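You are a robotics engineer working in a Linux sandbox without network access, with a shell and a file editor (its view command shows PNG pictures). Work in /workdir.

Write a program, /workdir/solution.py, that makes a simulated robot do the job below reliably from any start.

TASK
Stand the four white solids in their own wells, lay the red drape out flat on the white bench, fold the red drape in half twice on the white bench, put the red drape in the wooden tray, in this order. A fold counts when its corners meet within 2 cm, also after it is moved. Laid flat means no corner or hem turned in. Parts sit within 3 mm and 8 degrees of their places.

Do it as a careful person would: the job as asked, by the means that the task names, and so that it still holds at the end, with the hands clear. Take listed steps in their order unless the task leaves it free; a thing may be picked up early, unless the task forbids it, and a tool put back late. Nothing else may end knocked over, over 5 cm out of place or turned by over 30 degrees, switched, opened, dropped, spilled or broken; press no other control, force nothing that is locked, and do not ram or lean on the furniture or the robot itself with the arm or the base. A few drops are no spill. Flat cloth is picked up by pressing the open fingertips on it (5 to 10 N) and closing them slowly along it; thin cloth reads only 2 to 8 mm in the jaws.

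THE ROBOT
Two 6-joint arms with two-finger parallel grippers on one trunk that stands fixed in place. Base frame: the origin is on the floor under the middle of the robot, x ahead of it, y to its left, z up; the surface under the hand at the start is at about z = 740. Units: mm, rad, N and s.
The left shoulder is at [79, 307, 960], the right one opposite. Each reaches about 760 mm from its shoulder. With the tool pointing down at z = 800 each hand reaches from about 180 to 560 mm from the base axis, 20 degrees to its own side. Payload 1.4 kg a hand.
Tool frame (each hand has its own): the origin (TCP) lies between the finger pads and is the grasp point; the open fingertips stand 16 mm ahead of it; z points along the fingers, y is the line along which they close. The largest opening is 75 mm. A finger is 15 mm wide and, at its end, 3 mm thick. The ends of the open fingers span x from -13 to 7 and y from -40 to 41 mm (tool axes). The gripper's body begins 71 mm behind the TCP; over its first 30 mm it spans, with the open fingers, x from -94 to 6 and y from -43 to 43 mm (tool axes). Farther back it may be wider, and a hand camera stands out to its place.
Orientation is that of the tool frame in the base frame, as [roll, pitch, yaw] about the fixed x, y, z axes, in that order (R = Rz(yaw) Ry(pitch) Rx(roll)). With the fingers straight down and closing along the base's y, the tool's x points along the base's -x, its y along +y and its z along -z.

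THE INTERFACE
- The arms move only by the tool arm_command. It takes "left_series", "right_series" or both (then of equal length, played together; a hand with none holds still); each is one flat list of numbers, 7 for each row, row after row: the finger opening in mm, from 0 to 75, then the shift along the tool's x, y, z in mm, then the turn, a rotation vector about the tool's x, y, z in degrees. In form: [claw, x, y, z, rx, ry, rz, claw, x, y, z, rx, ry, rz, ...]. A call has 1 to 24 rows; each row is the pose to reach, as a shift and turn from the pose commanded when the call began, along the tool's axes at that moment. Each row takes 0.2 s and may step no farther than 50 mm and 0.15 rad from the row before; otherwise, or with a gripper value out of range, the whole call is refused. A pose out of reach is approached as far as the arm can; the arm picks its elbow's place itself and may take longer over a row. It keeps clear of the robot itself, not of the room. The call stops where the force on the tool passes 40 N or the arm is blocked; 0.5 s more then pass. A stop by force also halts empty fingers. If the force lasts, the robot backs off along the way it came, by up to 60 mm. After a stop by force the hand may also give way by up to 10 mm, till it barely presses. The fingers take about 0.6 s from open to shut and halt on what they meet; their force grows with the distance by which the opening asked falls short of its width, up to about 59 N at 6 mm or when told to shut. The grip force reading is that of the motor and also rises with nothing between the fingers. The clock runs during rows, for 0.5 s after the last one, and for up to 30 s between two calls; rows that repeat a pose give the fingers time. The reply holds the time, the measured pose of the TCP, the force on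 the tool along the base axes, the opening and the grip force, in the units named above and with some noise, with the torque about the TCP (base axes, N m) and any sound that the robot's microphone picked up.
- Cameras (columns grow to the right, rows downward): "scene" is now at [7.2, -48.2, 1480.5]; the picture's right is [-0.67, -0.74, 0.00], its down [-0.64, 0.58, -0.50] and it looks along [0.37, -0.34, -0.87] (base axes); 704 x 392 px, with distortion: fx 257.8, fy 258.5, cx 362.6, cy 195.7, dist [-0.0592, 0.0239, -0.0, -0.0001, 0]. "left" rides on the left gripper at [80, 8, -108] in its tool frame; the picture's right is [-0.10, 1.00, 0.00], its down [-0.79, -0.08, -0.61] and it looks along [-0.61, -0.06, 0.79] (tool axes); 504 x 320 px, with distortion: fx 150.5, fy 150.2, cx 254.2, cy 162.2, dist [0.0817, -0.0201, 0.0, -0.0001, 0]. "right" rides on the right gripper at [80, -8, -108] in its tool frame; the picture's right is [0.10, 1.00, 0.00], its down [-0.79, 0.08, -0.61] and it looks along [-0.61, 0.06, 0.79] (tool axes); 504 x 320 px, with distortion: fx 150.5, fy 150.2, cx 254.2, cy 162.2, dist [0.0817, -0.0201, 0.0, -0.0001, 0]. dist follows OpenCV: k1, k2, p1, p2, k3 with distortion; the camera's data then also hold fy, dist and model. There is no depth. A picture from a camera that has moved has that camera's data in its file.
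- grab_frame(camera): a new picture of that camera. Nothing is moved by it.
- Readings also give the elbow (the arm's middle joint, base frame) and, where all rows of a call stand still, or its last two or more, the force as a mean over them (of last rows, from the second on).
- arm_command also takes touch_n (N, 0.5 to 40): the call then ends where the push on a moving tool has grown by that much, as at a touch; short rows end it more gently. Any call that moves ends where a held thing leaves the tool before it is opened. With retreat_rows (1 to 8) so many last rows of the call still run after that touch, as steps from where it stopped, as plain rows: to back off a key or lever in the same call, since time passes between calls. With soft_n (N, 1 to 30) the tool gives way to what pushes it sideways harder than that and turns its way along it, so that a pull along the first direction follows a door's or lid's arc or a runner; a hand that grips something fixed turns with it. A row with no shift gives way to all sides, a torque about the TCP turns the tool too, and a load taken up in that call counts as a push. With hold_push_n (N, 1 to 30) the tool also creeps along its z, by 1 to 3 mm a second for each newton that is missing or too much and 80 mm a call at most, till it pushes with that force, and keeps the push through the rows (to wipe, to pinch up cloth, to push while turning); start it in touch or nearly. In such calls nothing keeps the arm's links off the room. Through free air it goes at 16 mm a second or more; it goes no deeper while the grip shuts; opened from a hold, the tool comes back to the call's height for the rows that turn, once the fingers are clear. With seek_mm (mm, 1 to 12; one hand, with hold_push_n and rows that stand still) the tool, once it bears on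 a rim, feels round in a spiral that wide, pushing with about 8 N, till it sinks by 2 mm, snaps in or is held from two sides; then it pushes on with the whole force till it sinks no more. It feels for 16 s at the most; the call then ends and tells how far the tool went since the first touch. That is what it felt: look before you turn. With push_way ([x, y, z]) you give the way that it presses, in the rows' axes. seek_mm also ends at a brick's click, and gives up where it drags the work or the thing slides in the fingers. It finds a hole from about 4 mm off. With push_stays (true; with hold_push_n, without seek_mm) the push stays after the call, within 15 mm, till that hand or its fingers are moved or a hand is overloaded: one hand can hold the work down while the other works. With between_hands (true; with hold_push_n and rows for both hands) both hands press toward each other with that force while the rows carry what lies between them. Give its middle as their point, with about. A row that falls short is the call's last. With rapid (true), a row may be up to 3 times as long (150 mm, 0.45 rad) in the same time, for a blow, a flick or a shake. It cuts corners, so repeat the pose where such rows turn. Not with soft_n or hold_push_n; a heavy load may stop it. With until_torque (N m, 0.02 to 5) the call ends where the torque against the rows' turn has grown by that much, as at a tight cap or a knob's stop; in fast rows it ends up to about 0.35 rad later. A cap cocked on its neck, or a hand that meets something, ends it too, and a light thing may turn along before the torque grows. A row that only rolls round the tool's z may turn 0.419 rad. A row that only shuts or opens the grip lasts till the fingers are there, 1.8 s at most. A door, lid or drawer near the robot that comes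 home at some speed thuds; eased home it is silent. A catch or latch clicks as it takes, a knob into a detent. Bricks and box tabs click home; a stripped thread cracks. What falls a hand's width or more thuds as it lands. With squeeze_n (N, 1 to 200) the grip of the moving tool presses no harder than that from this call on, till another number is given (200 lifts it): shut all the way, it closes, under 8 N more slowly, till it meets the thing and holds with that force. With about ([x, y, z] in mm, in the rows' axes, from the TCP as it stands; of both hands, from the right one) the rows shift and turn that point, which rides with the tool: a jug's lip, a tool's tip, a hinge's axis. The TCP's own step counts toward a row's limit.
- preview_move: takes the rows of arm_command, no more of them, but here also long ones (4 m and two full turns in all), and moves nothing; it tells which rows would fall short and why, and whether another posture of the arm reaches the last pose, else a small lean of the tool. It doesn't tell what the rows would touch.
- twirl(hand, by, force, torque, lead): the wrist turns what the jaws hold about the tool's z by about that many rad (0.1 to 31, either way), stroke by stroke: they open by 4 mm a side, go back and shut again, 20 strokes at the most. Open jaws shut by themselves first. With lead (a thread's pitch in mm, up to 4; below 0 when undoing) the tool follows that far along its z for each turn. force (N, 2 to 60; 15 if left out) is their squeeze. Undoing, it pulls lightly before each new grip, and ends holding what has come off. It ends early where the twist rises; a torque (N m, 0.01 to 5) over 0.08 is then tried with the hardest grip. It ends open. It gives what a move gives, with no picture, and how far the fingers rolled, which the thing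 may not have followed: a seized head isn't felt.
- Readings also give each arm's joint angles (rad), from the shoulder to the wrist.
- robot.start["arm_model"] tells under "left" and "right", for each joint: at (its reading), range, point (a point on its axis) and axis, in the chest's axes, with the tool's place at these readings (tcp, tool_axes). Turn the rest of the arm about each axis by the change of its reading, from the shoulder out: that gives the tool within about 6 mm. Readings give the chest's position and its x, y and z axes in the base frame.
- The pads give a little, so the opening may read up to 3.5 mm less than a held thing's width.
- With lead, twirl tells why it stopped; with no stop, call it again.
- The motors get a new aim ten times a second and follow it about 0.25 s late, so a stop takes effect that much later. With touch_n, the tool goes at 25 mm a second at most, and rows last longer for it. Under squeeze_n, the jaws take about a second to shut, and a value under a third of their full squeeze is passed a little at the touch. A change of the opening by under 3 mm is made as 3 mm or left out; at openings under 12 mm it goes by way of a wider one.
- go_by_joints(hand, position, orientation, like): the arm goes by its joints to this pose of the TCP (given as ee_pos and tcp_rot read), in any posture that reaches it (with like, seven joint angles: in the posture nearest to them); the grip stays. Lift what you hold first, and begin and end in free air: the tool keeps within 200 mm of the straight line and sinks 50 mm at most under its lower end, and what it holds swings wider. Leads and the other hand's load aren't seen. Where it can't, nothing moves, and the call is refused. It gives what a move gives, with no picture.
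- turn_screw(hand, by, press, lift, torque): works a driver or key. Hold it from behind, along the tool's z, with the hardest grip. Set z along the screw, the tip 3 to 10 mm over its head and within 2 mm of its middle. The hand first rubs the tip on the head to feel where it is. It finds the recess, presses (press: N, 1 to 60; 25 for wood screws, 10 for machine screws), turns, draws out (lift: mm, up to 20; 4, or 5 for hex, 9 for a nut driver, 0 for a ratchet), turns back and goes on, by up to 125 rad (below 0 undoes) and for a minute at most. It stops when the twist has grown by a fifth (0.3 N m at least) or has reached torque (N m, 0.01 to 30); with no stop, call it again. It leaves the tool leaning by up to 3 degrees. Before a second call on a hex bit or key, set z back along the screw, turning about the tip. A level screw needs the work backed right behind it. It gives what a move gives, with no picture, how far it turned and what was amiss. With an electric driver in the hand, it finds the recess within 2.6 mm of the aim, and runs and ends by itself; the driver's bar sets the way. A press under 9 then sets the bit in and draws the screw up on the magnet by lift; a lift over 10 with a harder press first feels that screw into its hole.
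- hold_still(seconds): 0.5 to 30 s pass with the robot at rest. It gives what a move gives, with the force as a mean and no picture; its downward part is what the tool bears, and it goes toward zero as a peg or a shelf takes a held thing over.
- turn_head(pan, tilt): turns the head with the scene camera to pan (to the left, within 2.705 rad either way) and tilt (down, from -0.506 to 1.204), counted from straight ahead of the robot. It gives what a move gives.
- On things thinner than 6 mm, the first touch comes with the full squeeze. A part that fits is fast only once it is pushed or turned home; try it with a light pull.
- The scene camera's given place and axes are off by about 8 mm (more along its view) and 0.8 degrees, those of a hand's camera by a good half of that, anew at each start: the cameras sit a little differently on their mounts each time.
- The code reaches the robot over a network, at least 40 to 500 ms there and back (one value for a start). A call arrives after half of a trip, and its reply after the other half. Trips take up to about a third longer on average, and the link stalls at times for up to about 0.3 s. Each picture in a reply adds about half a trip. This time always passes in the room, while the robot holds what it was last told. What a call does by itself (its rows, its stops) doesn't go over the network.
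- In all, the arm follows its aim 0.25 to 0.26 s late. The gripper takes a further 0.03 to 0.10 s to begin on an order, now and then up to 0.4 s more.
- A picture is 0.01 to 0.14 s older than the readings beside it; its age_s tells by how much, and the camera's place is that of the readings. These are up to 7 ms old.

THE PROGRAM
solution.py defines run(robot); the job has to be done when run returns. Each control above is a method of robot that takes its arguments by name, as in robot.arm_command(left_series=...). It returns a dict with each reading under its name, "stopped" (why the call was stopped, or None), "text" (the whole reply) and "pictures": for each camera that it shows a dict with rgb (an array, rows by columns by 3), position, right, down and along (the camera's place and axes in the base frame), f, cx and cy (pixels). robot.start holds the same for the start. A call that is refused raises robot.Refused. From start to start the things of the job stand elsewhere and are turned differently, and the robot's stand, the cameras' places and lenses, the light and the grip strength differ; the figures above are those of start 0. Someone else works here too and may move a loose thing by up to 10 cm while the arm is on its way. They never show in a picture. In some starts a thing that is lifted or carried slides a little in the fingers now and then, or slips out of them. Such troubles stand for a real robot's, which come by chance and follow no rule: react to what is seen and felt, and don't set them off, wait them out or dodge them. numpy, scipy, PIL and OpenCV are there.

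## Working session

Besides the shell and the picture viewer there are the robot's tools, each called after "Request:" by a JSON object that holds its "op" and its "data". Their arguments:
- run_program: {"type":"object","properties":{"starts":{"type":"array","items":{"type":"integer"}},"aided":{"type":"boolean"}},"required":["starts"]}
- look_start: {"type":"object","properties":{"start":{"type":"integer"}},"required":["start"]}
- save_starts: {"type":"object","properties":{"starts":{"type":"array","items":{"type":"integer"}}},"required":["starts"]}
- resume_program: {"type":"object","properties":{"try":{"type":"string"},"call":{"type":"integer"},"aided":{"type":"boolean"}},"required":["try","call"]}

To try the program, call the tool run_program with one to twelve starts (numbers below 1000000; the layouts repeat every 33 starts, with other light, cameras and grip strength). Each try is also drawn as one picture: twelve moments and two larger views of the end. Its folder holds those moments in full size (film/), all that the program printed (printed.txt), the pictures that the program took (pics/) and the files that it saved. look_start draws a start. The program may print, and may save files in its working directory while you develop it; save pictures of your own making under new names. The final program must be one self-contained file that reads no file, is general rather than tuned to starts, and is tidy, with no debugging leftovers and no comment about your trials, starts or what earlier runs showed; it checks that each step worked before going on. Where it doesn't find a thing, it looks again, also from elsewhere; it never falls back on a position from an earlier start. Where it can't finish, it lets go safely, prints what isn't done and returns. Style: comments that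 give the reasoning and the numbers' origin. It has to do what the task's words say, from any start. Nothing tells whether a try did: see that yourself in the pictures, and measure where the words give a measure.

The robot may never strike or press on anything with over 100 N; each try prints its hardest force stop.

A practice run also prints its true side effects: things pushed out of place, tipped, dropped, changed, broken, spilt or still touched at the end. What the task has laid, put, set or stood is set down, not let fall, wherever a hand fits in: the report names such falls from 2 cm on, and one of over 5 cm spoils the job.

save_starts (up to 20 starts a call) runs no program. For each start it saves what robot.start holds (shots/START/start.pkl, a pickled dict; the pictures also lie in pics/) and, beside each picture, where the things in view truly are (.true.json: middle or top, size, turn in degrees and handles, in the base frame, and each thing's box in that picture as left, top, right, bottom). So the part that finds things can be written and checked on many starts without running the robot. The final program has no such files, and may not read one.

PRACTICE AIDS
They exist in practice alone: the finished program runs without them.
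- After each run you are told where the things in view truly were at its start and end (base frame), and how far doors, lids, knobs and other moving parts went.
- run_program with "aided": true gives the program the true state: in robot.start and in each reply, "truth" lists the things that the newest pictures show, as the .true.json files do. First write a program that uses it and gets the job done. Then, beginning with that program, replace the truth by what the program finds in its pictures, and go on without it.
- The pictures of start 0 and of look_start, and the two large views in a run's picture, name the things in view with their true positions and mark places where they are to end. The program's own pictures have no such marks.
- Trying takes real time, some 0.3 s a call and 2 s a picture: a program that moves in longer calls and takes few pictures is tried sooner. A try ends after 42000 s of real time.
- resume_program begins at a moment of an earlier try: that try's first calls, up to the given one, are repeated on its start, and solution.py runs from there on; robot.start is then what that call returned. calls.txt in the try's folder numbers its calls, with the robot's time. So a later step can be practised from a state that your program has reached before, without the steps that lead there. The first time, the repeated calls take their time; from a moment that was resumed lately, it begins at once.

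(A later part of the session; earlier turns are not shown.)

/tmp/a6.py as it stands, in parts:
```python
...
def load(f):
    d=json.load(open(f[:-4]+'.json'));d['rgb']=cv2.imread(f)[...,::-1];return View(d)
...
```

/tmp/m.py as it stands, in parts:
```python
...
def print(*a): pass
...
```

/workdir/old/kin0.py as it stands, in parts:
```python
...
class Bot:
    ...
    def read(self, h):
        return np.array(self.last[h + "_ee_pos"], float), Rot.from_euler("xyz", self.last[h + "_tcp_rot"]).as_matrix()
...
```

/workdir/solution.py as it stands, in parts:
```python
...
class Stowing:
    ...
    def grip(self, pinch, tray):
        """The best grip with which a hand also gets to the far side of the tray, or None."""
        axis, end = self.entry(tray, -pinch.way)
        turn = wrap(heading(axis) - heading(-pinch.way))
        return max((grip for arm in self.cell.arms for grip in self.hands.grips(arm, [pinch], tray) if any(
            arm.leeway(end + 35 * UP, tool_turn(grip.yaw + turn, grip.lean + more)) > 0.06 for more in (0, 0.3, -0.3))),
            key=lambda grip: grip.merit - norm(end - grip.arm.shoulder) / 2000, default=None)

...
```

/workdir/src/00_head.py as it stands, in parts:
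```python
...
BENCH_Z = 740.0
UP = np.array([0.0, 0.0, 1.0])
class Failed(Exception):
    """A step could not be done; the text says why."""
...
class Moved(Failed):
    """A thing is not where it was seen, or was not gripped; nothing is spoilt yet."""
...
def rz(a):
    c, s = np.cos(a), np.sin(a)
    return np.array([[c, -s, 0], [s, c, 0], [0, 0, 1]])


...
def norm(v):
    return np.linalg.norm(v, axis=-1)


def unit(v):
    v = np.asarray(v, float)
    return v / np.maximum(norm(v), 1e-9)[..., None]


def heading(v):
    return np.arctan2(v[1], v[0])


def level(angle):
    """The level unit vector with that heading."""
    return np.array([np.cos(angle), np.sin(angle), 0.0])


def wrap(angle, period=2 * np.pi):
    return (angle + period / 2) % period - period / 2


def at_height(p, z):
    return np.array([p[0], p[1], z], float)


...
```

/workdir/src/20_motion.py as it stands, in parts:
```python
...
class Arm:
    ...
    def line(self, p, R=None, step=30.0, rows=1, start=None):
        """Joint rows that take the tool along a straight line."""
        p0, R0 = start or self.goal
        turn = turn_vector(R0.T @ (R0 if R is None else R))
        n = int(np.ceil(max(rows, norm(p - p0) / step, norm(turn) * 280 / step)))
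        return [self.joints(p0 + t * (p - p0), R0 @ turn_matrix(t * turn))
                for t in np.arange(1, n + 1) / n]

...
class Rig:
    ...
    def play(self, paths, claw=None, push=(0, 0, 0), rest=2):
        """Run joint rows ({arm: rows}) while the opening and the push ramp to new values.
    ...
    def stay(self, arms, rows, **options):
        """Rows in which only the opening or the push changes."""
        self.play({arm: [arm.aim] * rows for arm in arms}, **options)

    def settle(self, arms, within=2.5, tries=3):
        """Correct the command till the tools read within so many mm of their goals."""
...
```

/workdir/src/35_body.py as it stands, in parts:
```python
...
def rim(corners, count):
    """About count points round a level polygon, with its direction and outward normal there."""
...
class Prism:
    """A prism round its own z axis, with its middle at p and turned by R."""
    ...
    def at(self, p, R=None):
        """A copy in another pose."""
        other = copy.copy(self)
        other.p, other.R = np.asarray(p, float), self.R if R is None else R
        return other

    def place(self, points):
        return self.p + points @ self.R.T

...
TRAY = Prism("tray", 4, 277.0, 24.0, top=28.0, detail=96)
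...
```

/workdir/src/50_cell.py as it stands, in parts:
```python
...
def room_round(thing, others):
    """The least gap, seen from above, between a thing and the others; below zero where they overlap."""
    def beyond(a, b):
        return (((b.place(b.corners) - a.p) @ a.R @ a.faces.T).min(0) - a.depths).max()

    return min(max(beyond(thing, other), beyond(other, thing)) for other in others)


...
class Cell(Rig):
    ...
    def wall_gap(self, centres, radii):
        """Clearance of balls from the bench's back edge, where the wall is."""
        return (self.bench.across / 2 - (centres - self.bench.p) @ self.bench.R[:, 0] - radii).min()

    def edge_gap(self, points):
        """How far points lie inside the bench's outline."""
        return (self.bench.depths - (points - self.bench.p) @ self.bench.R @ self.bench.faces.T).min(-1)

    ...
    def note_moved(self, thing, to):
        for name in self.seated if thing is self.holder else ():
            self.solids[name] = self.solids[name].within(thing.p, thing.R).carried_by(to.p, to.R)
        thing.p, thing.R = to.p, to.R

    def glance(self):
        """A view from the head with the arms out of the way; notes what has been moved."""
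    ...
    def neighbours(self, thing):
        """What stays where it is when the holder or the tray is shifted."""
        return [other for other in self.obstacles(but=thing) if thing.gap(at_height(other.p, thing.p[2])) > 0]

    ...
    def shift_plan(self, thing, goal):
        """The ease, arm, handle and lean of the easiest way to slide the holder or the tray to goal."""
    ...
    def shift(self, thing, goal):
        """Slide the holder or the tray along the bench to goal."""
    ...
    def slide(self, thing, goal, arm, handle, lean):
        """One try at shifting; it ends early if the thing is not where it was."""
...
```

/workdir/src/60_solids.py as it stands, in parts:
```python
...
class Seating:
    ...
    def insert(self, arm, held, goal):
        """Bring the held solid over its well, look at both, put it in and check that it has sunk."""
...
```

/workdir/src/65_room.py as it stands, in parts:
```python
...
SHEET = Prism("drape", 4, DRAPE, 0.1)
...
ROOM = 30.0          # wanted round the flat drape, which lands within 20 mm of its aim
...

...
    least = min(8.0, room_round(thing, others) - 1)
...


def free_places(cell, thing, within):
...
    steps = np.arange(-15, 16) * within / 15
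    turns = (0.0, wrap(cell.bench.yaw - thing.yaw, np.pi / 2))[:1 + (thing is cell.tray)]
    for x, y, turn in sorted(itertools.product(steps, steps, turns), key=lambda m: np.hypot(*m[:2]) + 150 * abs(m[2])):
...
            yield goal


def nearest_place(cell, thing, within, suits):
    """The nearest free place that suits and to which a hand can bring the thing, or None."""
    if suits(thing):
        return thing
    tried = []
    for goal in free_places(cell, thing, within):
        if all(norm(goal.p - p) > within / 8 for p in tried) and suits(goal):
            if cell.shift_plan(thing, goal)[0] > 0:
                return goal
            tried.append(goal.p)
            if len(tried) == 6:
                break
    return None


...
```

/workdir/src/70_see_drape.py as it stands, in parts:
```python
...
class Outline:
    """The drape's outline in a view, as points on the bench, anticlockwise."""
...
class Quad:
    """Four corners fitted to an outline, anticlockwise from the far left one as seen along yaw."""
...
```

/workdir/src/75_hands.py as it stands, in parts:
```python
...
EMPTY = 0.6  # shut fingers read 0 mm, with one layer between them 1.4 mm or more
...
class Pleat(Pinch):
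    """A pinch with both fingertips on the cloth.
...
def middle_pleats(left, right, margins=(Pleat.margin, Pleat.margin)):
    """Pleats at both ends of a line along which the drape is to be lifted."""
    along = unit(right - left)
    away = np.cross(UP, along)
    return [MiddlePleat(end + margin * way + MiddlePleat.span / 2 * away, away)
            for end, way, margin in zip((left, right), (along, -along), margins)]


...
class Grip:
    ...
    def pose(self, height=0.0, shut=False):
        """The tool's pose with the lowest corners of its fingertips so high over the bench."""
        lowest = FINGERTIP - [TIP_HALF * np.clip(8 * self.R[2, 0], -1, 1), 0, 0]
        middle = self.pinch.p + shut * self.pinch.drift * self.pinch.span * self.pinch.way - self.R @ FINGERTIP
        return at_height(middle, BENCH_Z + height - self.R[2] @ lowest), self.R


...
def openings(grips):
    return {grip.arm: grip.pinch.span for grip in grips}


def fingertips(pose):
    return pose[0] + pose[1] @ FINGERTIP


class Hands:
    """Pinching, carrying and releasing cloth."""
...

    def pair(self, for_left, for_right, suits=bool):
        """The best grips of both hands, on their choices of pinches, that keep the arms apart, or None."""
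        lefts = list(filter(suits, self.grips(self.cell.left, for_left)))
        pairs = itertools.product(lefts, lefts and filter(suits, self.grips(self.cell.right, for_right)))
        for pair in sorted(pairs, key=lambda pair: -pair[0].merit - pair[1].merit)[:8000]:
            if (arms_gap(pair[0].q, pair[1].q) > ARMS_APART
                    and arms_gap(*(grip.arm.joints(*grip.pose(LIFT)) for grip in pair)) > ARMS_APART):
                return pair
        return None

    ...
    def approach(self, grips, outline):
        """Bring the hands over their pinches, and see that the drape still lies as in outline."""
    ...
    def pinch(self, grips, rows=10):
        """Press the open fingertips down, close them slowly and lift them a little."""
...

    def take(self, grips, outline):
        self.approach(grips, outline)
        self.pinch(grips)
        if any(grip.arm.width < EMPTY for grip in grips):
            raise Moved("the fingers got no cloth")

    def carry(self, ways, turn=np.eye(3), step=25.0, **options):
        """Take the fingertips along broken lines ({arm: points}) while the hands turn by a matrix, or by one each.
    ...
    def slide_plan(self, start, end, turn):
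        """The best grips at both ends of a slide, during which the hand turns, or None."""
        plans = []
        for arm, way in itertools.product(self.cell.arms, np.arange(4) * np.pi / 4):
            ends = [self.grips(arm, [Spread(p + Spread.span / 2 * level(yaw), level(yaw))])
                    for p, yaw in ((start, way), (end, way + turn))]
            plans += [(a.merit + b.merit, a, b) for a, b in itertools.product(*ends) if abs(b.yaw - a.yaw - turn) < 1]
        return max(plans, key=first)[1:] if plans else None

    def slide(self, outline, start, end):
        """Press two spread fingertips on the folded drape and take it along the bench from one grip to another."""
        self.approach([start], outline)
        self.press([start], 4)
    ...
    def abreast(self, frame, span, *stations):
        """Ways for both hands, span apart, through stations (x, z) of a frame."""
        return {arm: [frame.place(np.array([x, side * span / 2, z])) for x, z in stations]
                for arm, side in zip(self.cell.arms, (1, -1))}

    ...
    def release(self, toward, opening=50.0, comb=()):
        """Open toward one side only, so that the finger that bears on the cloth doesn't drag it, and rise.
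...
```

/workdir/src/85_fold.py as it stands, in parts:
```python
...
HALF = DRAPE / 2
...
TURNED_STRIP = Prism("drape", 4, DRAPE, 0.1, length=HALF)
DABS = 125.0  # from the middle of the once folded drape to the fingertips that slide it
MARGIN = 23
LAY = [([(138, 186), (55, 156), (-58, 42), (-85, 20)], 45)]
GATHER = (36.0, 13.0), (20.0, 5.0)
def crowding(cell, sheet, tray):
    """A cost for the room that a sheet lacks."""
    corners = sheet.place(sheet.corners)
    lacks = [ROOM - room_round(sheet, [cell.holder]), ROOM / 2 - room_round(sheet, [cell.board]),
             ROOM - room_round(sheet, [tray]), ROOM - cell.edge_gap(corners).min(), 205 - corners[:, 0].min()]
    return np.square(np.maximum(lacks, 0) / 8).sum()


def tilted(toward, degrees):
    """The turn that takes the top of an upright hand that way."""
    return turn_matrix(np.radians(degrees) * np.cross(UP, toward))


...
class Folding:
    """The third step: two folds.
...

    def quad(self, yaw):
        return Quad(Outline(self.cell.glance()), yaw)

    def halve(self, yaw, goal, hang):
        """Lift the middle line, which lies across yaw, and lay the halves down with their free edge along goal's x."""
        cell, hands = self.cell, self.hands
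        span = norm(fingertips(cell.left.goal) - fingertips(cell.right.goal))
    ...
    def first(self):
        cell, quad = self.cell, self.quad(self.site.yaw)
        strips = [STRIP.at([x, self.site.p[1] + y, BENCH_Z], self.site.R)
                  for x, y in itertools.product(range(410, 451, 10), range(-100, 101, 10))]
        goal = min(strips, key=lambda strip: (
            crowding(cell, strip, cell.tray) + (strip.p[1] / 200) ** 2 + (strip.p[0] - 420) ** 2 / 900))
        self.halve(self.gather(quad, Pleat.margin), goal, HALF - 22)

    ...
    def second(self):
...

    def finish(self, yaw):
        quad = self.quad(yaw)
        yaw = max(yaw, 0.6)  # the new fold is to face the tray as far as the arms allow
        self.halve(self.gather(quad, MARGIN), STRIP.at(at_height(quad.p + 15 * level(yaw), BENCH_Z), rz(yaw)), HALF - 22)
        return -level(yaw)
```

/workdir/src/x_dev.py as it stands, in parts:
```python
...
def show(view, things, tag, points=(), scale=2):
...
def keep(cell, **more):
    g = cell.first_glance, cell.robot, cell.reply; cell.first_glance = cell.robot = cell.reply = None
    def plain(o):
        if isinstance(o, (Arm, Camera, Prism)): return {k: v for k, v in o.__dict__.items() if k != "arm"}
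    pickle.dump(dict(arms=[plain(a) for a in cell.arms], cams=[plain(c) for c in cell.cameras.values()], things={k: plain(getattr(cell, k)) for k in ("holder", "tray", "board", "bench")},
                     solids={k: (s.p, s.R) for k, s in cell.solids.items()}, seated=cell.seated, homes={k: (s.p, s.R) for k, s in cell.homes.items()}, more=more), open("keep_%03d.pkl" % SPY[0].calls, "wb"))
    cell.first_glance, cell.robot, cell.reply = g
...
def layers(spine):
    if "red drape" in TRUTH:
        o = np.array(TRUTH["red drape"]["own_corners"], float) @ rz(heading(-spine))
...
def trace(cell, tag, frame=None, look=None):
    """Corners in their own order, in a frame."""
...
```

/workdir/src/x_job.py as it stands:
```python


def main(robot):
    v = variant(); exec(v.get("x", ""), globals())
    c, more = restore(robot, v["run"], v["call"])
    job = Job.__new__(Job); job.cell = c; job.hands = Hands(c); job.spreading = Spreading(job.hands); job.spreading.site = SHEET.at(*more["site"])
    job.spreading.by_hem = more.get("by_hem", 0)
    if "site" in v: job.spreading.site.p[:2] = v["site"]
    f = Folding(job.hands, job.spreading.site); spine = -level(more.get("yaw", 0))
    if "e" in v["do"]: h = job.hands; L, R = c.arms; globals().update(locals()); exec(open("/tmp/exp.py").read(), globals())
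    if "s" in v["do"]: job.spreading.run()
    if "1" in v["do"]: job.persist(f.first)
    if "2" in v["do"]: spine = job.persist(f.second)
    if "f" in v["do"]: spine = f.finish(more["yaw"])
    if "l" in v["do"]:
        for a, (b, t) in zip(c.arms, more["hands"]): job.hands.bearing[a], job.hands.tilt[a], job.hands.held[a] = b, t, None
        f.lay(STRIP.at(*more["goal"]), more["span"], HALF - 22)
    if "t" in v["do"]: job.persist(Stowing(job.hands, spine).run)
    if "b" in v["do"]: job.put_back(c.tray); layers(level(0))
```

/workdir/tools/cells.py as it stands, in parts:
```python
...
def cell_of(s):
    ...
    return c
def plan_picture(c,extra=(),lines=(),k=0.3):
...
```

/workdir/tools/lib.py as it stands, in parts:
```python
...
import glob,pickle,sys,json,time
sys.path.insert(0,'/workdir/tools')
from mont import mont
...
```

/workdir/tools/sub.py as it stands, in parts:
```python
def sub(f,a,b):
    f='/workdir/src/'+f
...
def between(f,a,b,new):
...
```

View /workdir/v/a.png

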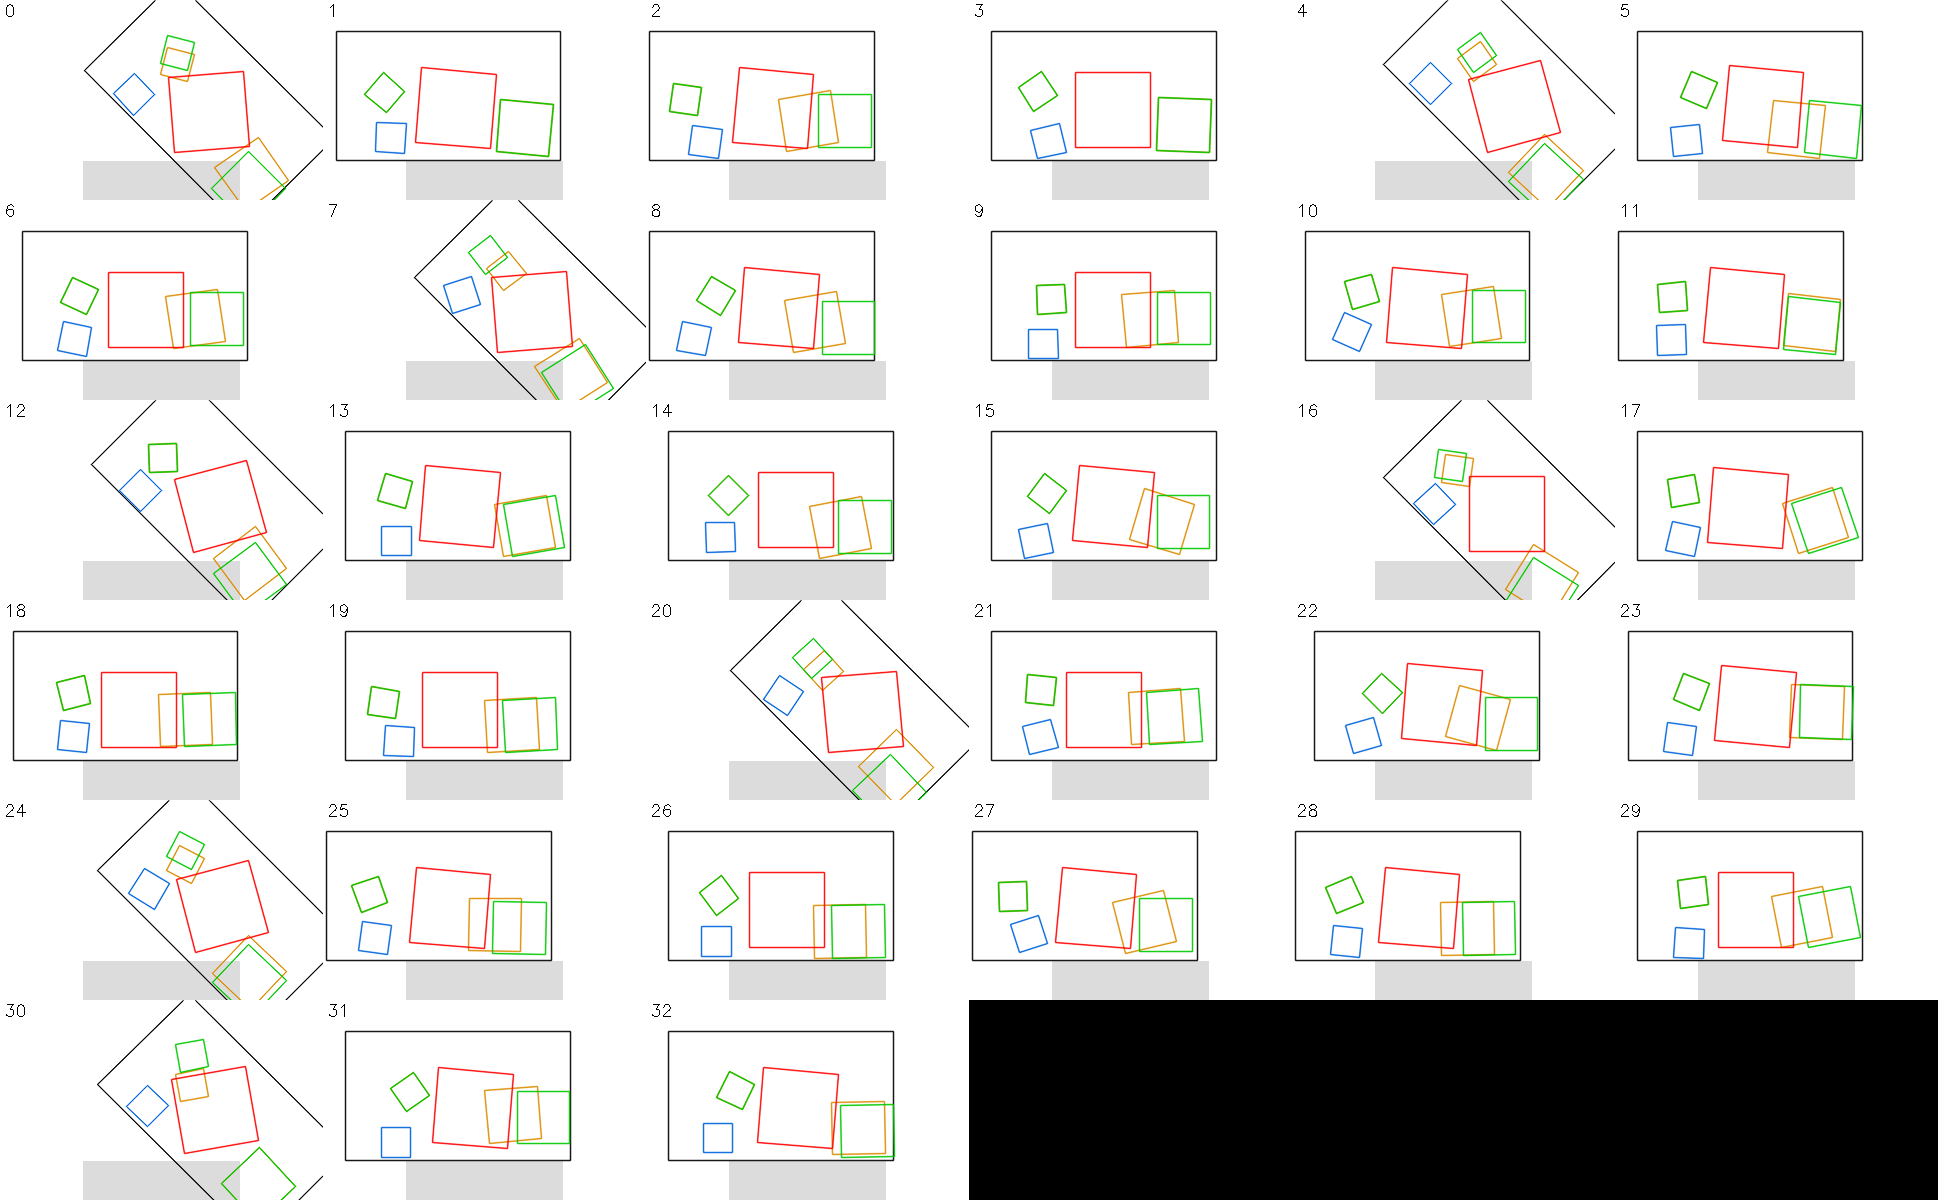

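```bash
cd /workdir && cat > src/88_stow.py <<'E'
# --------------------------------------------------------- stowing the drape

PACKET = Prism("drape", 4, HALF, 0.1)  # its x axis points away from the last fold
BERTH = TRAY.across / 2 + 35 + HALF / 2  # from the tray's middle to the packet's; the fingers need the 35 mm
TRAY_FLOOR = 5.0
OVER_RIM = 48.0  # the tray's rim is 28 mm high
DRAWN_TO = -82.0  # where the fingertips end on the tray's axis, when the packet is in its middle
LIP = 8.0  # how far the foot of a lip lies inside the outline


def lip_pleats(ends):
    """Where the two pleats by which the last fold was made still stand up, given the fold's ends."""
    return middle_pleats(*(ends + LIP * np.cross(UP, unit(ends[1] - ends[0]))), (Pleat.margin, MARGIN))


class Stowing:
    """The last step: both hands draw the packet by its last fold over the tray's rim.

    Hung up, it would fall apart, and drawn by one hand, its top layer creeps. The hands only work
    side by side toward the robot, so the packet is slid away and the tray is shifted in front of it.
    """

    def __init__(self, hands, yaw):
        self.cell, self.hands, self.yaw = hands.cell, hands, yaw

    def faced(self, tray, yaw):
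        """The tray's frame on the bench, with the axis that is nearest to yaw as its x."""
        return tray.at(at_height(tray.p, BENCH_Z), rz(yaw + wrap(tray.yaw - yaw, np.pi / 2)))

    def is_workable(self, frame, tray):
        """Whether both hands get at the packet before a tray that stands so, and at the tray's near side."""
        for x, y in ((BERTH - HALF / 2 + 12, 20), (BERTH - HALF / 2 + 12, -20), (DRAWN_TO + 5, 0)):
            ends = frame.place(np.array([[x, y + HALF / 2, 0], [x, y - HALF / 2, 0]]))
            if not self.hands.pair(*zip(lip_pleats(ends)), tray=tray):
                return False
        return True

    def plan(self, quad):
        """Where the tray is to stand, where the packet is to lie, and the grips that slide it there."""
        cell, start, plans = self.cell, PACKET.at(quad.p, rz(self.yaw)), []
        for x, y, yaw in itertools.product(range(330, 391, 15), range(-300, 101, 25), np.radians(range(-15, 36, 5))):
            turn = wrap(yaw - cell.tray.yaw, np.pi / 2)
            tray = cell.tray.at([x, y, cell.tray.p[2]], rz(turn) @ cell.tray.R)
            packet = PACKET.at(at_height(tray.p + BERTH * level(yaw), BENCH_Z), rz(yaw))
            plans.append((norm(tray.p - cell.tray.p) / 150 + abs(turn) / 0.5 + norm(packet.p - start.p) / 150, tray, packet))
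        for _, tray, packet in sorted(plans, key=first):
            way = [packet.at(packet.p + t * (start.p - packet.p), rz(packet.yaw + t * (start.yaw - packet.yaw)))
                   for t in (0.0, 0.25, 0.5, 0.75)]
            if (crowding(cell, packet, tray) < 1 and all(room_round(p, [cell.tray, cell.holder]) > 20 for p in way)
                    and can_slide(cell, cell.tray, tray) and self.is_workable(self.faced(tray, packet.yaw), tray)):
                grips = self.hands.slide_plan(start.p, packet.p, packet.yaw - start.yaw)
                if grips and cell.shift_plan(cell.tray, tray)[0] > 0:
                    print("   berth", tray.p[:2], packet.p[:2], round(np.degrees(packet.yaw)))  # dev
                    return tray, packet, grips
        raise Failed("there is no room to draw the drape into the tray")

    def line_up(self, quad):
        tray, packet, grips = self.plan(quad)
        if norm(packet.p - quad.p) > 15 or abs(packet.yaw - self.yaw) > 0.12:
            self.hands.slide(quad.outline, *grips)
            self.yaw = packet.yaw
        else:
            self.cell.shift(self.cell.tray, tray.at(tray.p + (quad.p - packet.p) * [1, 1, 0]))

    def pull(self, quad, frame):
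        cell, hands = self.cell, self.hands
        grips = hands.pair(*zip(lip_pleats(quad.corners[1:3])))
        if not grips:
            raise Failed("the folded drape is out of reach")
        hands.approach(grips, quad.outline)
        trace(cell, "over", frame, cell.right)  # dev
        hands.clasp(grips, 5)
        trace(cell, "clasped", frame, cell.right)  # dev
        span, axis = norm(grips[0].pinch.p - grips[1].pinch.p), frame.R[:, 0]
        hands.carry({grip.arm: [grip.pinch.p - 8 * axis + 36 * UP] for grip in grips}, tilted(-axis, 20), step=10, rest=0)
        trace(cell, "lifted", frame, cell.right)  # dev
        hands.carry(hands.abreast(frame, span, (140, OVER_RIM), (DRAWN_TO + 40, OVER_RIM - 6), (DRAWN_TO, TRAY_FLOOR + 20)),
                    tilted(-axis, 15) @ rz(frame.yaw - self.yaw), step=14)
        trace(cell, "drawn", frame, cell.right)  # dev
        self.yaw = frame.yaw
        hands.release(-axis, 26, [-14 * axis + 18 * UP])

    def run(self):
        cell = self.cell
        for _ in range(8):
            quad = Quad(Outline(cell.glance()), self.yaw)
            self.yaw = heading(-quad.out[1])
            frame = self.faced(cell.tray, self.yaw)
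            beyond = abs((quad.outline.points - frame.p) @ frame.R)[:, :2].max()
            ahead, aside, _ = (quad.p - frame.p) @ frame.R
            show(quad.outline.view, [cell.tray], "stow"); trace(cell, "stow", frame, False); print("   beyond %.0f ahead %.0f aside %.0f turn %.2f" % (beyond, ahead - BERTH, aside, self.yaw - frame.yaw)); keep(cell, site=(SHEET.p, SHEET.R), yaw=self.yaw)  # dev
            if beyond < 138:
                return
            if -15 < ahead - BERTH < 25 and abs(aside) < 25 and abs(self.yaw - frame.yaw) < 0.2:
                self.pull(quad, frame)
            else:
                self.line_up(quad)
        raise Failed("the drape would not lie within the tray")
E
python3 - <<'P'
import sys; sys.path.insert(0,'/workdir/tools')
from sub import *
f='65_room.py'
between(f,'def free_places','def nearest_place','''def can_slide(cell, thing, goal):
    """Whether the holder or the tray gets straight to a pose without meeting anything, and stands firm there."""
    others, corners, turn = cell.neighbours(thing), goal.place(goal.corners), wrap(goal.yaw - thing.yaw)
    least = min(8.0, room_round(thing, others) - 1)
    return cell.edge_gap(corners).min() > -thing.across / 9 and cell.wall_gap(corners, 0) > 20 and all(
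        room_round(thing.at(thing.p + t * (goal.p - thing.p), rz(t * turn) @ thing.R), others) > least
        for t in (1, 0.75, 0.5, 0.25))


def free_places(cell, thing, within):
    """The poses on the bench to which the holder or the tray can slide, the nearest first."""
    steps = np.arange(-15, 16) * within / 15
    turns = (0.0, wrap(cell.bench.yaw - thing.yaw, np.pi / 2))[:1 + (thing is cell.tray)]
    for x, y, turn in sorted(itertools.product(steps, steps, turns), key=lambda m: np.hypot(*m[:2]) + 150 * abs(m[2])):
        goal = thing.at(thing.p + [x, y, 0], rz(turn) @ thing.R)
        if can_slide(cell, thing, goal):
            yield goal


''')
P
sed -n 28,60p src/65_room.py | head -5; cat tools/sub.py; sed -n '1,/def obstacles/p' src/50_cell.py
```

```text
            + max(0.0, FINGER_ROOM - room_round(site, [cell.tray])) / 300)


def can_slide(cell, thing, goal):
    """Whether the holder or the tray gets straight to a pose without meeting anything, and stands firm there."""
def sub(f,a,b):
    f='/workdir/src/'+f
    s=open(f).read(); assert s.count(a)==1,(f,a,s.count(a)); open(f,'w').write(s.replace(a,b))
def between(f,a,b,new):
    p='/workdir/src/'+f; s=open(p).read(); i=s.index(a); j=s.index(b,i) if b else len(s)
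    open(p,'w').write(s[:i]+new+s[j:])
# ------------------------------------------------------------------- survey

LEANS = sorted(np.radians(np.arange(-55, 56, 5)), key=abs)
EASY = 0.25  # the least ease at which a grip is tried


def find_bench(views, middle, yaws):
    """The bench's top, searched for round a guess of its middle."""
    cells = np.mgrid[-90:91:5, -210:211:5, 0:1].reshape(3, -1).T
    best = -np.inf, None
    for yaw in yaws:
        bench, shifts = BENCH.at(at_height(middle, BENCH.p[2]), rz(yaw)), cells @ rz(yaw).T
        scores = solid_score(bench, views, shifts=shifts, blur=1.2)
        if scores.max() > best[0]:
            best = scores.max(), bench.at(bench.p + shifts[scores.argmax()])
    return fit_solid(best[1], views, spread=(15, 15, 0, 0, 0, 0.05), reaches=(2, 2))


def find_furnishing(view):
    """The holder, the tray and the board in a scene view; None for what it doesn't show."""
    wood, bare = (from_above(view, m, HOLDER.p[2]) for m in (view.wood, view.white & (view.grey > 0.45)))
    holder, holder_seen = find_square(HOLDER, wood - bare, bare - 2 * wood)
    wood[holder.gap(MAP + holder.p * UP) < 30] = 0
    tray, tray_seen = find_square(TRAY, wood - bare / 2, -wood)
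    blue = from_above(view, view.blue, BOARD.p[2])
    board, board_seen = find_square(BOARD, blue, -blue)
    # The robot may hide most of the tray, and the solids half of the board.
    return (holder if holder_seen > 0.5 else None, tray if tray_seen > 0.04 else None,
            board if board_seen > 0.15 else None)


def find_heap(view):
    """A box round the drape, as an obstacle; None if the view doesn't show it."""
    red = np.uint8(from_above(view, view.red, BENCH_Z + 15) > 0.5)
    count, labels, stats, _ = cv2.connectedComponentsWithStats(cv2.morphologyEx(red, cv2.MORPH_OPEN, disc(3)))
    if count < 2:
        return None
    cells = MAP[labels == 1 + stats[1:, cv2.CC_STAT_AREA].argmax()]
    middle, (across, length), angle = cv2.minAreaRect(cells[:, :2].copy())
    # Its skirts are low, so the box is a little smaller than its outline.
    box = Prism("drape", 4, 0.85 * across, 65.0, top=65.0, length=0.85 * length)
    return box.at(at_height(middle, box.rest_z), rz(np.radians(angle)))


def room_round(thing, others):
    """The least gap, seen from above, between a thing and the others; below zero where they overlap."""
    def beyond(a, b):
        return (((b.place(b.corners) - a.p) @ a.R @ a.faces.T).min(0) - a.depths).max()

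    return min(max(beyond(thing, other), beyond(other, thing)) for other in others)


def spread_out(arm, poses, count):
    """So many of the poses, as unlike in their joint angles as can be, in a short order."""
    joints = np.array([arm.joints(*pose) for pose in poses]).reshape(-1, 6)
    weighted = joints * [1.5, 1, 1, 1, 1, 0.7]
    chosen = [0][:len(poses)]
    while len(chosen) < min(count, len(poses)):
        chosen.append(norm(weighted[:, None] - weighted[chosen]).min(1).argmax())
    return [poses[i] for i in sorted(chosen, key=lambda i: joints[i, 5], reverse=arm.aim[5] > 0)]


class Handle:
    """A grip on the holder or the tray: the fingertips' place and the hand's yaw in the thing's axes."""

    def __init__(self, point, yaw, width):
        self.point, self.yaw, self.width, self.opening = point, yaw, width, width + 24

    def pose(self, thing, lean):
        R = tool_turn(thing.yaw + self.yaw, lean)
        return thing.place(self.point) - TIP * R[2, 2] * UP, R


class Cell(Rig):
    """The robot with its cameras, and what it knows of the bench."""

    def __init__(self, robot):
        super().__init__(robot)
        self.cameras = {arm: Camera(arm.hand, robot.start, arm) for arm in self.arms}
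        self.cameras[None] = Camera("scene", robot.start)
        self.holder = self.tray = self.board = self.bench = self.heap = None
        self.solids, self.seated, self.vacated = {}, set(), []
        self.homes = {}  # where the things stood that have been shifted out of the way
        self.first_glance = None
        self.chance = np.random.default_rng(0)

    def look(self, arm=None):
        """A view from an arm's hand, or from the head."""
        camera = self.cameras[arm]
        return View(camera, self.robot.grab_frame(camera=camera.name)["pictures"][camera.name])

    def wall_gap(self, centres, radii):
        """Clearance of balls from the bench's back edge, where the wall is."""
        return (self.bench.across / 2 - (centres - self.bench.p) @ self.bench.R[:, 0] - radii).min()

    def edge_gap(self, points):
        """How far points lie inside the bench's outline."""
        return (self.bench.depths - (points - self.bench.p) @ self.bench.R @ self.bench.faces.T).min(-1)

    def nearest_arm(self, p):
        return min(self.arms, key=lambda arm: norm(p - arm.shoulder))

    def obstacles(self, but=None):
```

```bash
cd /workdir && python3 - <<'P'
import sys; sys.path.insert(0,'/workdir/tools')
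from sub import *
f='75_hands.py'
sub(f,'''    def pair(self, for_left, for_right, suits=bool):''','''    def pair(self, for_left, for_right, suits=bool, tray=None):''')
sub(f,'self.grips(self.cell.left, for_left)','self.grips(self.cell.left, for_left, tray)')
sub(f,'self.grips(self.cell.right, for_right)','self.grips(self.cell.right, for_right, tray)')
sub(f,'''    def take(self, grips, outline):''','''    def clasp(self, grips, height):
        """Shut the fingers, so high over the bench, on cloth that stands up between them."""
        cell, arms = self.cell, [grip.arm for grip in grips]
        cell.play({grip.arm: grip.arm.line(*grip.pose(32), 20, rows=2) for grip in grips}, claw=openings(grips))
        cell.settle(arms, tries=2)
        cell.play({grip.arm: grip.arm.line(*grip.pose(height), 6) for grip in grips})
        print("   clasp", *[(fingertips(g.arm.pose) - g.pinch.p) for g in grips])  # dev
        cell.stay(arms, 6, claw=0.0)
        for grip in grips:
            self.held[grip.arm], self.bearing[grip.arm], self.tilt[grip.arm] = grip, grip.R, np.zeros(3)
        if any(arm.width < EMPTY for arm in arms):
            raise Moved("the fingers got no cloth")

    def take(self, grips, outline):''')
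f='88_stow.py'
between(f,'    def line_up','    def pull','''    def line_up(self, quad):
        cell, (tray, packet, grips) = self.cell, self.plan(quad)
        if norm(packet.p - quad.p) > 15 or abs(packet.yaw - self.yaw) > 0.1:
            self.hands.slide(quad.outline, *grips)
            quad = self.quad(packet.yaw)
        if norm(packet.p - quad.p) < 30 and abs(packet.yaw - self.yaw) < 0.2:
            cell.shift(cell.tray, tray.at(tray.p + (quad.p - packet.p) * [1, 1, 0]))

''')
sub(f,'''            if (crowding(cell, packet, tray) < 1''','''            cell.heap = cell.heap.at(at_height(packet.p, cell.heap.p[2]), packet.R)  # by the time the tray moves
            if (crowding(cell, packet, tray) < 1''')
sub(f,'''            quad = Quad(Outline(cell.glance()), self.yaw)
            self.yaw = heading(-quad.out[1])
''','''            quad = self.quad(self.yaw)
''')
sub(f,'''    def faced(self, tray, yaw):''','''    def quad(self, yaw):
        quad = Quad(Outline(self.cell.glance()), yaw)
        self.yaw = heading(quad.middles[3] - quad.middles[1])
        return quad

    def faced(self, tray, yaw):''')
sub(f,'PACKET = Prism("drape", 4, HALF, 0.1)  # its x axis points away from the last fold\n','')
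f='85_fold.py'
sub(f,'DABS = 125.0','PACKET = Prism("drape", 4, HALF, 0.1)  # its x axis points away from the last fold\nDABS = 125.0')
sub(f,'LAY = [([(138, 186), (55, 156), (-58, 42), (-85, 20)], 45)]','LAY = [([(135, 186), (55, 152), (-42, 42), (-62, 20), (-105, 20)], 45)]')
between(f,'    def finish(self, yaw):',None,'''    def finish(self, yaw):
        cell, quad = self.cell, self.quad(yaw)
        packets = [PACKET.at([x, y, BENCH_Z], rz(np.radians(turn)))
                   for x, y, turn in itertools.product(range(350, 401, 10), range(-240, 101, 20), range(0, 26, 5))]
        # Off to the right, the hands hold the drape more upright if it faces the robot.
        goal = min(packets, key=lambda packet: (
            sum(crowding(cell, packet.at(packet.place(x * level(0))), cell.tray) for x in (-30, 70))
            + np.square([packet.p[1] / 100, (packet.p[0] - 350) / 25, (packet.yaw + packet.p[1] / 800) / 0.15]).sum()))
        print("   packet", goal.p[:2], round(np.degrees(goal.yaw)))  # dev
        self.halve(self.gather(quad, MARGIN), goal, HALF - 22)
        return goal.yaw
''')
f='x_job.py'
sub(f,'spine = -level(more.get("yaw", 0))','spine = more.get("yaw", 0)')
sub(f,'layers(level(0))','trace(c, "back", c.tray, False)')
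P
cat > tools/check_sites.py <<'E'
exec(open('/workdir/tools/cells.py').read())
import builtins
def print(*a): pass
def keep(*a,**k): pass
SITES=pickle.load(open('/workdir/tools/sites.pkl','rb')); ims=[]
class Q:
    def __init__(s,sh): s.p=sh.p; s.corners=sh.place(sh.corners[:4]); sd=np.roll(s.corners,-1,0)-s.corners; s.out=np.cross(unit(sd),UP); s.middles=s.corners+sd/2
for s in map(int,sys.argv[1:]):
    t=time.time(); c=cell_of(s); h=Hands(c); msg=[s]; extra=[]
    for a in c.arms: a.wall = c.bench.R[:, 0], c.bench.R[:, 0] @ c.bench.p + c.bench.across / 2
    try:
        site=SHEET.at(*SITES[s][:2]); home=c.tray.at(c.tray.p)
        for k,g in zip((c.holder,c.tray),SITES[s][2]): c.note_moved(k,k.at(*g))
        f=Folding(h,site); state=[site]; f.quad=lambda yaw: Q(state[-1]); f.halve=lambda yaw,goal,hang: state.append(goal.at(goal.p-18*goal.R[:,0])); f.turn=lambda q,g: state.append(g)
        def gather(quad,margin):
            if not h.pair(*zip(middle_pleats(*quad.middles[::2], (Pleat.margin, margin)))): msg.append('NOGATHER')
        f.gather=gather; f.first(); yaw=f.second()
        extra+=list(zip(state,[(0,0,255),(0,160,0),(160,160,0),(200,0,200)])); msg+=[(k.p[:2].round().tolist(),round(np.degrees(k.yaw))) for k in state[1:]]
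        pk=state[-1]; c.heap=Prism("drape",4,.85*HALF,65.,top=65.).at(at_height(pk.p,772),pk.R)
        tray,b,g=Stowing(h,yaw).plan(Q(pk)); msg+=['tray',tray.p[:2].round(),round(np.degrees(b.yaw)),g[0].arm.hand]; extra+=[(tray,(0,200,200)),(b,(200,100,0))]
        c.note_moved(c.tray,tray); c.heap=c.heap.at(at_height(tray.p,772)); msg+=['back %.2f'%c.shift_plan(c.tray,home)[0]]
    except Failed as e: msg.append(e)
    ims.append(plan_picture(c,extra))
    builtins.print(*msg,'%.0fs'%(time.time()-t),flush=True)
ims+=[ims[0]*0]*(-len(ims)%3)
cv2.imwrite('/workdir/v/a%s.png'%sys.argv[1],np.vstack([np.hstack(ims[i:i+3]) for i in range(0,len(ims),3)]))
E
(python3 tools/check_sites.py 0 4 7 12 16 20 24 30 > /tmp/o1 2>&1 & python3 tools/check_sites.py 5 1 2 6 9 13 18 22 26 > /tmp/o2 2>&1; wait); cat /tmp/o1 /tmp/o2
```

```text
0 ([402.0, -192.0], 5) ([420.0, -232.0], 35) ([342.0, -123.0], 10) there is no room to draw the drape into the tray 1s
4 ([413.0, -225.0], 15) ([420.0, -225.0], 35) ([343.0, -185.0], 15) there is no room to draw the drape into the tray 1s
7 ([402.0, -202.0], 5) ([440.0, -202.0], 30) ([342.0, -123.0], 10) there is no room to draw the drape into the tray 2s
12 ([413.0, -225.0], 15) ([440.0, -225.0], 30) ([343.0, -185.0], 15) there is no room to draw the drape into the tray 3s
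16 ([402.0, -220.0], 0) ([420.0, -240.0], 35) ([332.0, -143.0], 10) there is no room to draw the drape into the tray 3s
20 ([402.0, -192.0], 5) ([440.0, -232.0], 30) ([342.0, -123.0], 10) there is no room to draw the drape into the tray 2s
24 ([403.0, -235.0], 15) ([440.0, -275.0], 30) ([343.0, -185.0], 15) there is no room to draw the drape into the tray 1s
30 ([402.0, -263.0], 10) ([420.0, -283.0], 20) ([332.0, -162.0], 5) there is no room to draw the drape into the tray 1s
5 ([402.0, 72.0], -5) ([420.0, 92.0], 20) ([332.0, 0.0], 0) tray [330. -50.] -5 right back 0.97 3s
1 ([402.0, 152.0], -5) ([420.0, 172.0], 15) ([332.0, 80.0], 0) tray [330.  50.] -5 left back 0.97 4s
2 ([402.0, 182.0], -5) ([420.0, 182.0], 10) ([332.0, 80.0], 0) tray [330.  75.] 0 left back 0.97 4s
6 ([402.0, 80.0], 0) ([420.0, 100.0], 20) ([332.0, 0.0], 0) tray [330. -25.] 0 right back 0.98 3s
9 ([402.0, 90.0], 0) ([420.0, 110.0], 15) ([332.0, 0.0], 0) tray [330. -50.] 10 left back 0.98 3s
13 ([402.0, 132.0], -5) ([420.0, 132.0], 15) ([332.0, 40.0], 0) tray [330.   0.] 10 left back 0.97 4s
18 ([402.0, 120.0], 0) ([420.0, 140.0], 15) ([332.0, 20.0], 0) tray [330.   0.] 5 left back 0.99 4s
22 ([402.0, 62.0], -5) ([420.0, 82.0], 20) ([332.0, 0.0], 0) tray [330. -75.] 5 right back 0.99 3s
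26 ([402.0, 100.0], 0) ([420.0, 140.0], 15) ([332.0, 20.0], 0) tray [330. -25.] 5 left back 0.98 3s
```

```bash
cd /workdir && cat > /tmp/m.py <<'E'
exec(open('/workdir/tools/cells.py').read())
import builtins
def print(*a): pass
SITES=pickle.load(open('/workdir/tools/sites.pkl','rb'))
for s in (0,24):
    c=cell_of(s); h=Hands(c)
    for a in c.arms: a.wall = c.bench.R[:, 0], c.bench.R[:, 0] @ c.bench.p + c.bench.across / 2
    for k,g in zip((c.holder,c.tray),SITES[s][2]): c.note_moved(k,k.at(*g))
    S=Stowing(h,0); builtins.print(s,c.tray.p,np.degrees(c.tray.yaw))
    for yaw in (10,20,30):
      for x in (330,360,390):
        row=[]
        for y in range(-300,-99,50):
            Y=np.radians(yaw); turn = wrap(Y - c.tray.yaw, np.pi / 2); tray=c.tray.at([x,y,c.tray.p[2]],rz(turn)@c.tray.R); pk=PACKET.at(at_height(tray.p + BERTH * level(Y), BENCH_Z), rz(Y)); f=S.faced(tray,Y)
            w=''.join('+-'[not h.pair(*zip(lip_pleats(f.place(np.array([[a, b + HALF / 2, 0], [a, b - HALF / 2, 0]])))), tray=tray)] for a,b in ((BERTH - HALF / 2 + 12, 20), (BERTH - HALF / 2 + 12, -20), (DRAWN_TO + 5, 0)))
            row.append('%4.1f %s %s'%(min(99,crowding(c,pk,tray)),'sS'[bool(can_slide(c,c.tray,tray))],w))
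        builtins.print(yaw,x,' | '.join(row))
E
python3 /tmp/m.py
```

```text
0 [   6. -458.  756.] -135.0
10 330 26.8 S --+ | 99.0 S +-+ | 99.0 S +++ | 99.0 S +++ | 99.0 s -++
10 360 37.0 S --+ | 99.0 S +-+ | 99.0 S +++ | 99.0 S --+ | 99.0 s --+
10 390 48.9 S --+ | 99.0 S --+ | 99.0 S --+ | 99.0 S --+ | 99.0 s --+
20 330 62.3 S ++- | 99.0 S ++- | 99.0 S ++- | 99.0 S -+- | 99.0 s ---
20 360 99.0 S +-+ | 99.0 S +++ | 99.0 S +++ | 99.0 S --+ | 99.0 S --+
20 390 99.0 S +-+ | 99.0 S --+ | 99.0 S --+ | 99.0 S --+ | 99.0 s --+
30 330 55.7 S ++- | 99.0 S ++- | 99.0 S ++- | 99.0 S ++- | 99.0 S ---
30 360 99.0 S ++- | 99.0 S ++- | 99.0 S ++- | 99.0 S --- | 99.0 S ---
30 390 99.0 S +++ | 99.0 S --+ | 99.0 S --+ | 99.0 S --+ | 99.0 s --+
24 [  45. -464.  756.] -133.0
10 330 69.2 S --+ | 99.0 S +-+ | 99.0 S +++ | 99.0 s -++ | 99.0 s --+
10 360 99.0 S --+ | 99.0 S +-+ | 99.0 S +++ | 99.0 s --+ | 99.0 s --+
10 390 99.0 S --+ | 99.0 S --+ | 99.0 S --+ | 99.0 s --+ | 99.0 s --+
20 330 69.6 S ++- | 99.0 S ++- | 99.0 S ++- | 99.0 s --- | 99.0 s ---
20 360 99.0 S +-+ | 99.0 S +++ | 99.0 S -++ | 99.0 s --+ | 99.0 s --+
20 390 99.0 S +-+ | 99.0 S --+ | 99.0 S --+ | 99.0 s --+ | 99.0 s --+
30 330 68.9 S ++- | 99.0 S ++- | 99.0 S -+- | 99.0 s --- | 99.0 s ---
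30 360 99.0 S ++- | 99.0 S ++- | 99.0 S -+- | 99.0 S --- | 99.0 s ---
30 390 99.0 S +++ | 99.0 S --+ | 99.0 S --+ | 99.0 s --+ | 99.0 s --+
```

```bash
cd /workdir && python3 - <<'P'
import sys; sys.path.insert(0,'/workdir/tools')
from sub import *
f='88_stow.py'
between(f,'    def plan','    def pull','''    def plan(self, start):
        """Where the tray and the holder are to stand, and where the packet is to lie."""
        cell, plans = self.cell, []
        for x, y, yaw in itertools.product(range(330, 391, 15), range(-300, 101, 25), np.radians(range(-15, 36, 5))):
            turn = wrap(yaw - cell.tray.yaw, np.pi / 2)
            tray = cell.tray.at([x, y, cell.tray.p[2]], rz(turn) @ cell.tray.R)
            packet = PACKET.at(at_height(tray.p + BERTH * level(yaw), BENCH_Z), rz(yaw))
            lack = ROOM - room_round(packet, [cell.holder])
            plans.append(((norm(tray.p - cell.tray.p) + norm(packet.p - start.p)) / 150 + abs(turn) / 0.5
                          + (lack > 5) * (2 + lack / 25), tray, packet))
        for _, tray, packet in sorted(plans, key=first):
            way = [packet.at(packet.p + t * (start.p - packet.p), rz(packet.yaw + t * (start.yaw - packet.yaw)))
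                   for t in (0.0, 0.25, 0.5, 0.75)]
            cell.heap = cell.heap.at(at_height(packet.p, cell.heap.p[2]), packet.R)  # by the time the tray moves
            if (all(room_round(place, [cell.tray, cell.board]) > 15 for place in way)
                    and cell.edge_gap(packet.place(packet.corners)).min() > ROOM and can_slide(cell, cell.tray, tray)
                    and self.is_workable(self.faced(tray, packet.yaw), tray) and cell.shift_plan(cell.tray, tray)[0] > 0):
                cell.heap = cell.heap.at(at_height(start.p, cell.heap.p[2]), start.R)
                holder = nearest_place(cell, cell.holder, 180, lambda goal: (
                    room_round(goal, way) > ROOM - 5 - 10 * (goal is cell.holder)))
                if holder:
                    print("   berth", tray.p[:2], packet.p[:2], round(np.degrees(packet.yaw)), (holder.p - cell.holder.p)[:2])  # dev
                    return tray, holder, packet
        raise Failed("there is no room to draw the drape into the tray")

    def line_up(self, quad):
        cell, (tray, holder, packet) = self.cell, self.plan(PACKET.at(quad.p, rz(self.yaw)))
        cell.shift(cell.holder, holder)
        if norm(packet.p - quad.p) > 15 or abs(packet.yaw - self.yaw) > 0.1:
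            self.hands.slide(quad.outline, quad.p, packet.p, packet.yaw - self.yaw)
            quad = self.quad(packet.yaw)
        if norm(packet.p - quad.p) < 30 and abs(packet.yaw - self.yaw) < 0.2:
            cell.shift(cell.tray, tray.at(tray.p + (quad.p - packet.p) * [1, 1, 0]))

''')
f='75_hands.py'
sub(f,'''        """The best grips at both ends of a slide, during which the hand turns, or None."""''','''        """The best grips at both ends of a slide, during which the hand turns."""''')
sub(f,'''        return max(plans, key=first)[1:] if plans else None

    def slide(self, outline, start, end):
        """Press two spread fingertips on the folded drape and take it along the bench from one grip to another."""
''','''        if not plans:
            raise Failed("no hand can slide the folded drape there")
        return max(plans, key=first)[1:]

    def slide(self, outline, start, end, turn):
        """Press two spread fingertips on the folded drape and take it along the bench."""
        start, end = self.slide_plan(start, end, turn)
''')
s=open('/workdir/tools/check_sites.py').read()
s=s.replace("tray,b,g=Stowing(h,yaw).plan(Q(pk)); msg+=","tray,hg,b=Stowing(h,yaw).plan(pk); h0=c.holder.at(c.holder.p); msg+=['holder',(hg.p-h0.p)[:2].round(),'%.2f'%c.shift_plan(c.holder,hg)[0]]; c.note_moved(c.holder,hg); g=h.slide_plan(pk.p,b.p,b.yaw-pk.yaw); msg+=").replace("c.shift_plan(c.tray,home)[0]]","c.shift_plan(c.tray,home)[0],'%.2f'%c.shift_plan(c.holder,hh)[0]]").replace("home=c.tray.at(c.tray.p)","home=c.tray.at(c.tray.p); hh=c.holder.at(c.holder.p)").replace("[(k.p[:2].round().tolist(),round(np.degrees(k.yaw))) for k in state[1:]]","[]")
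open('/workdir/tools/check_sites.py','w').write(s)
P
(python3 tools/check_sites.py 0 4 7 12 16 20 24 30 > /tmp/o1 2>&1 & python3 tools/check_sites.py 5 1 2 6 9 13 18 22 26 > /tmp/o2 2>&1; wait); cat /tmp/o1 /tmp/o2
```

```text
0 there is no room to draw the drape into the tray 67s
4 there is no room to draw the drape into the tray 55s
7 there is no room to draw the drape into the tray 97s
12 holder [24. 36.] 0.04 tray [ 345. -300.] 20 right back 0.80 0.04 6s
16 holder [ 0. 12.] 0.81 tray [ 345. -300.] 20 right back 0.84 0.83 6s
20 holder [24. 36.] 0.09 tray [ 345. -300.] 20 right back 0.88 0.06 6s
24 there is no room to draw the drape into the tray 16s
30 there is no room to draw the drape into the tray 31s
5 holder [0. 0.] 0.99 tray [330. -50.] -5 right back 0.97 0.99 3s
1 holder [0. 0.] 0.97 tray [330.  50.] -5 left back 0.97 0.97 4s
2 holder [0. 0.] 0.97 tray [345.  50.] 0 left back 0.97 0.97 4s
6 holder [0. 0.] 0.98 tray [330. -25.] 0 right back 0.98 0.98 3s
9 holder [0. 0.] 1.00 tray [330. -25.] 0 right back 0.98 1.00 3s
13 holder [0. 0.] 0.98 tray [330. -25.] 10 left back 0.97 0.98 3s
18 holder [0. 0.] 1.00 tray [330. -25.] 10 left back 0.98 1.00 4s
22 holder [0. 0.] 0.99 tray [ 330. -100.] 10 right back 0.95 0.99 3s
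26 holder [0. 0.] 0.98 tray [330. -50.] 10 left back 0.96 0.98 3s
```

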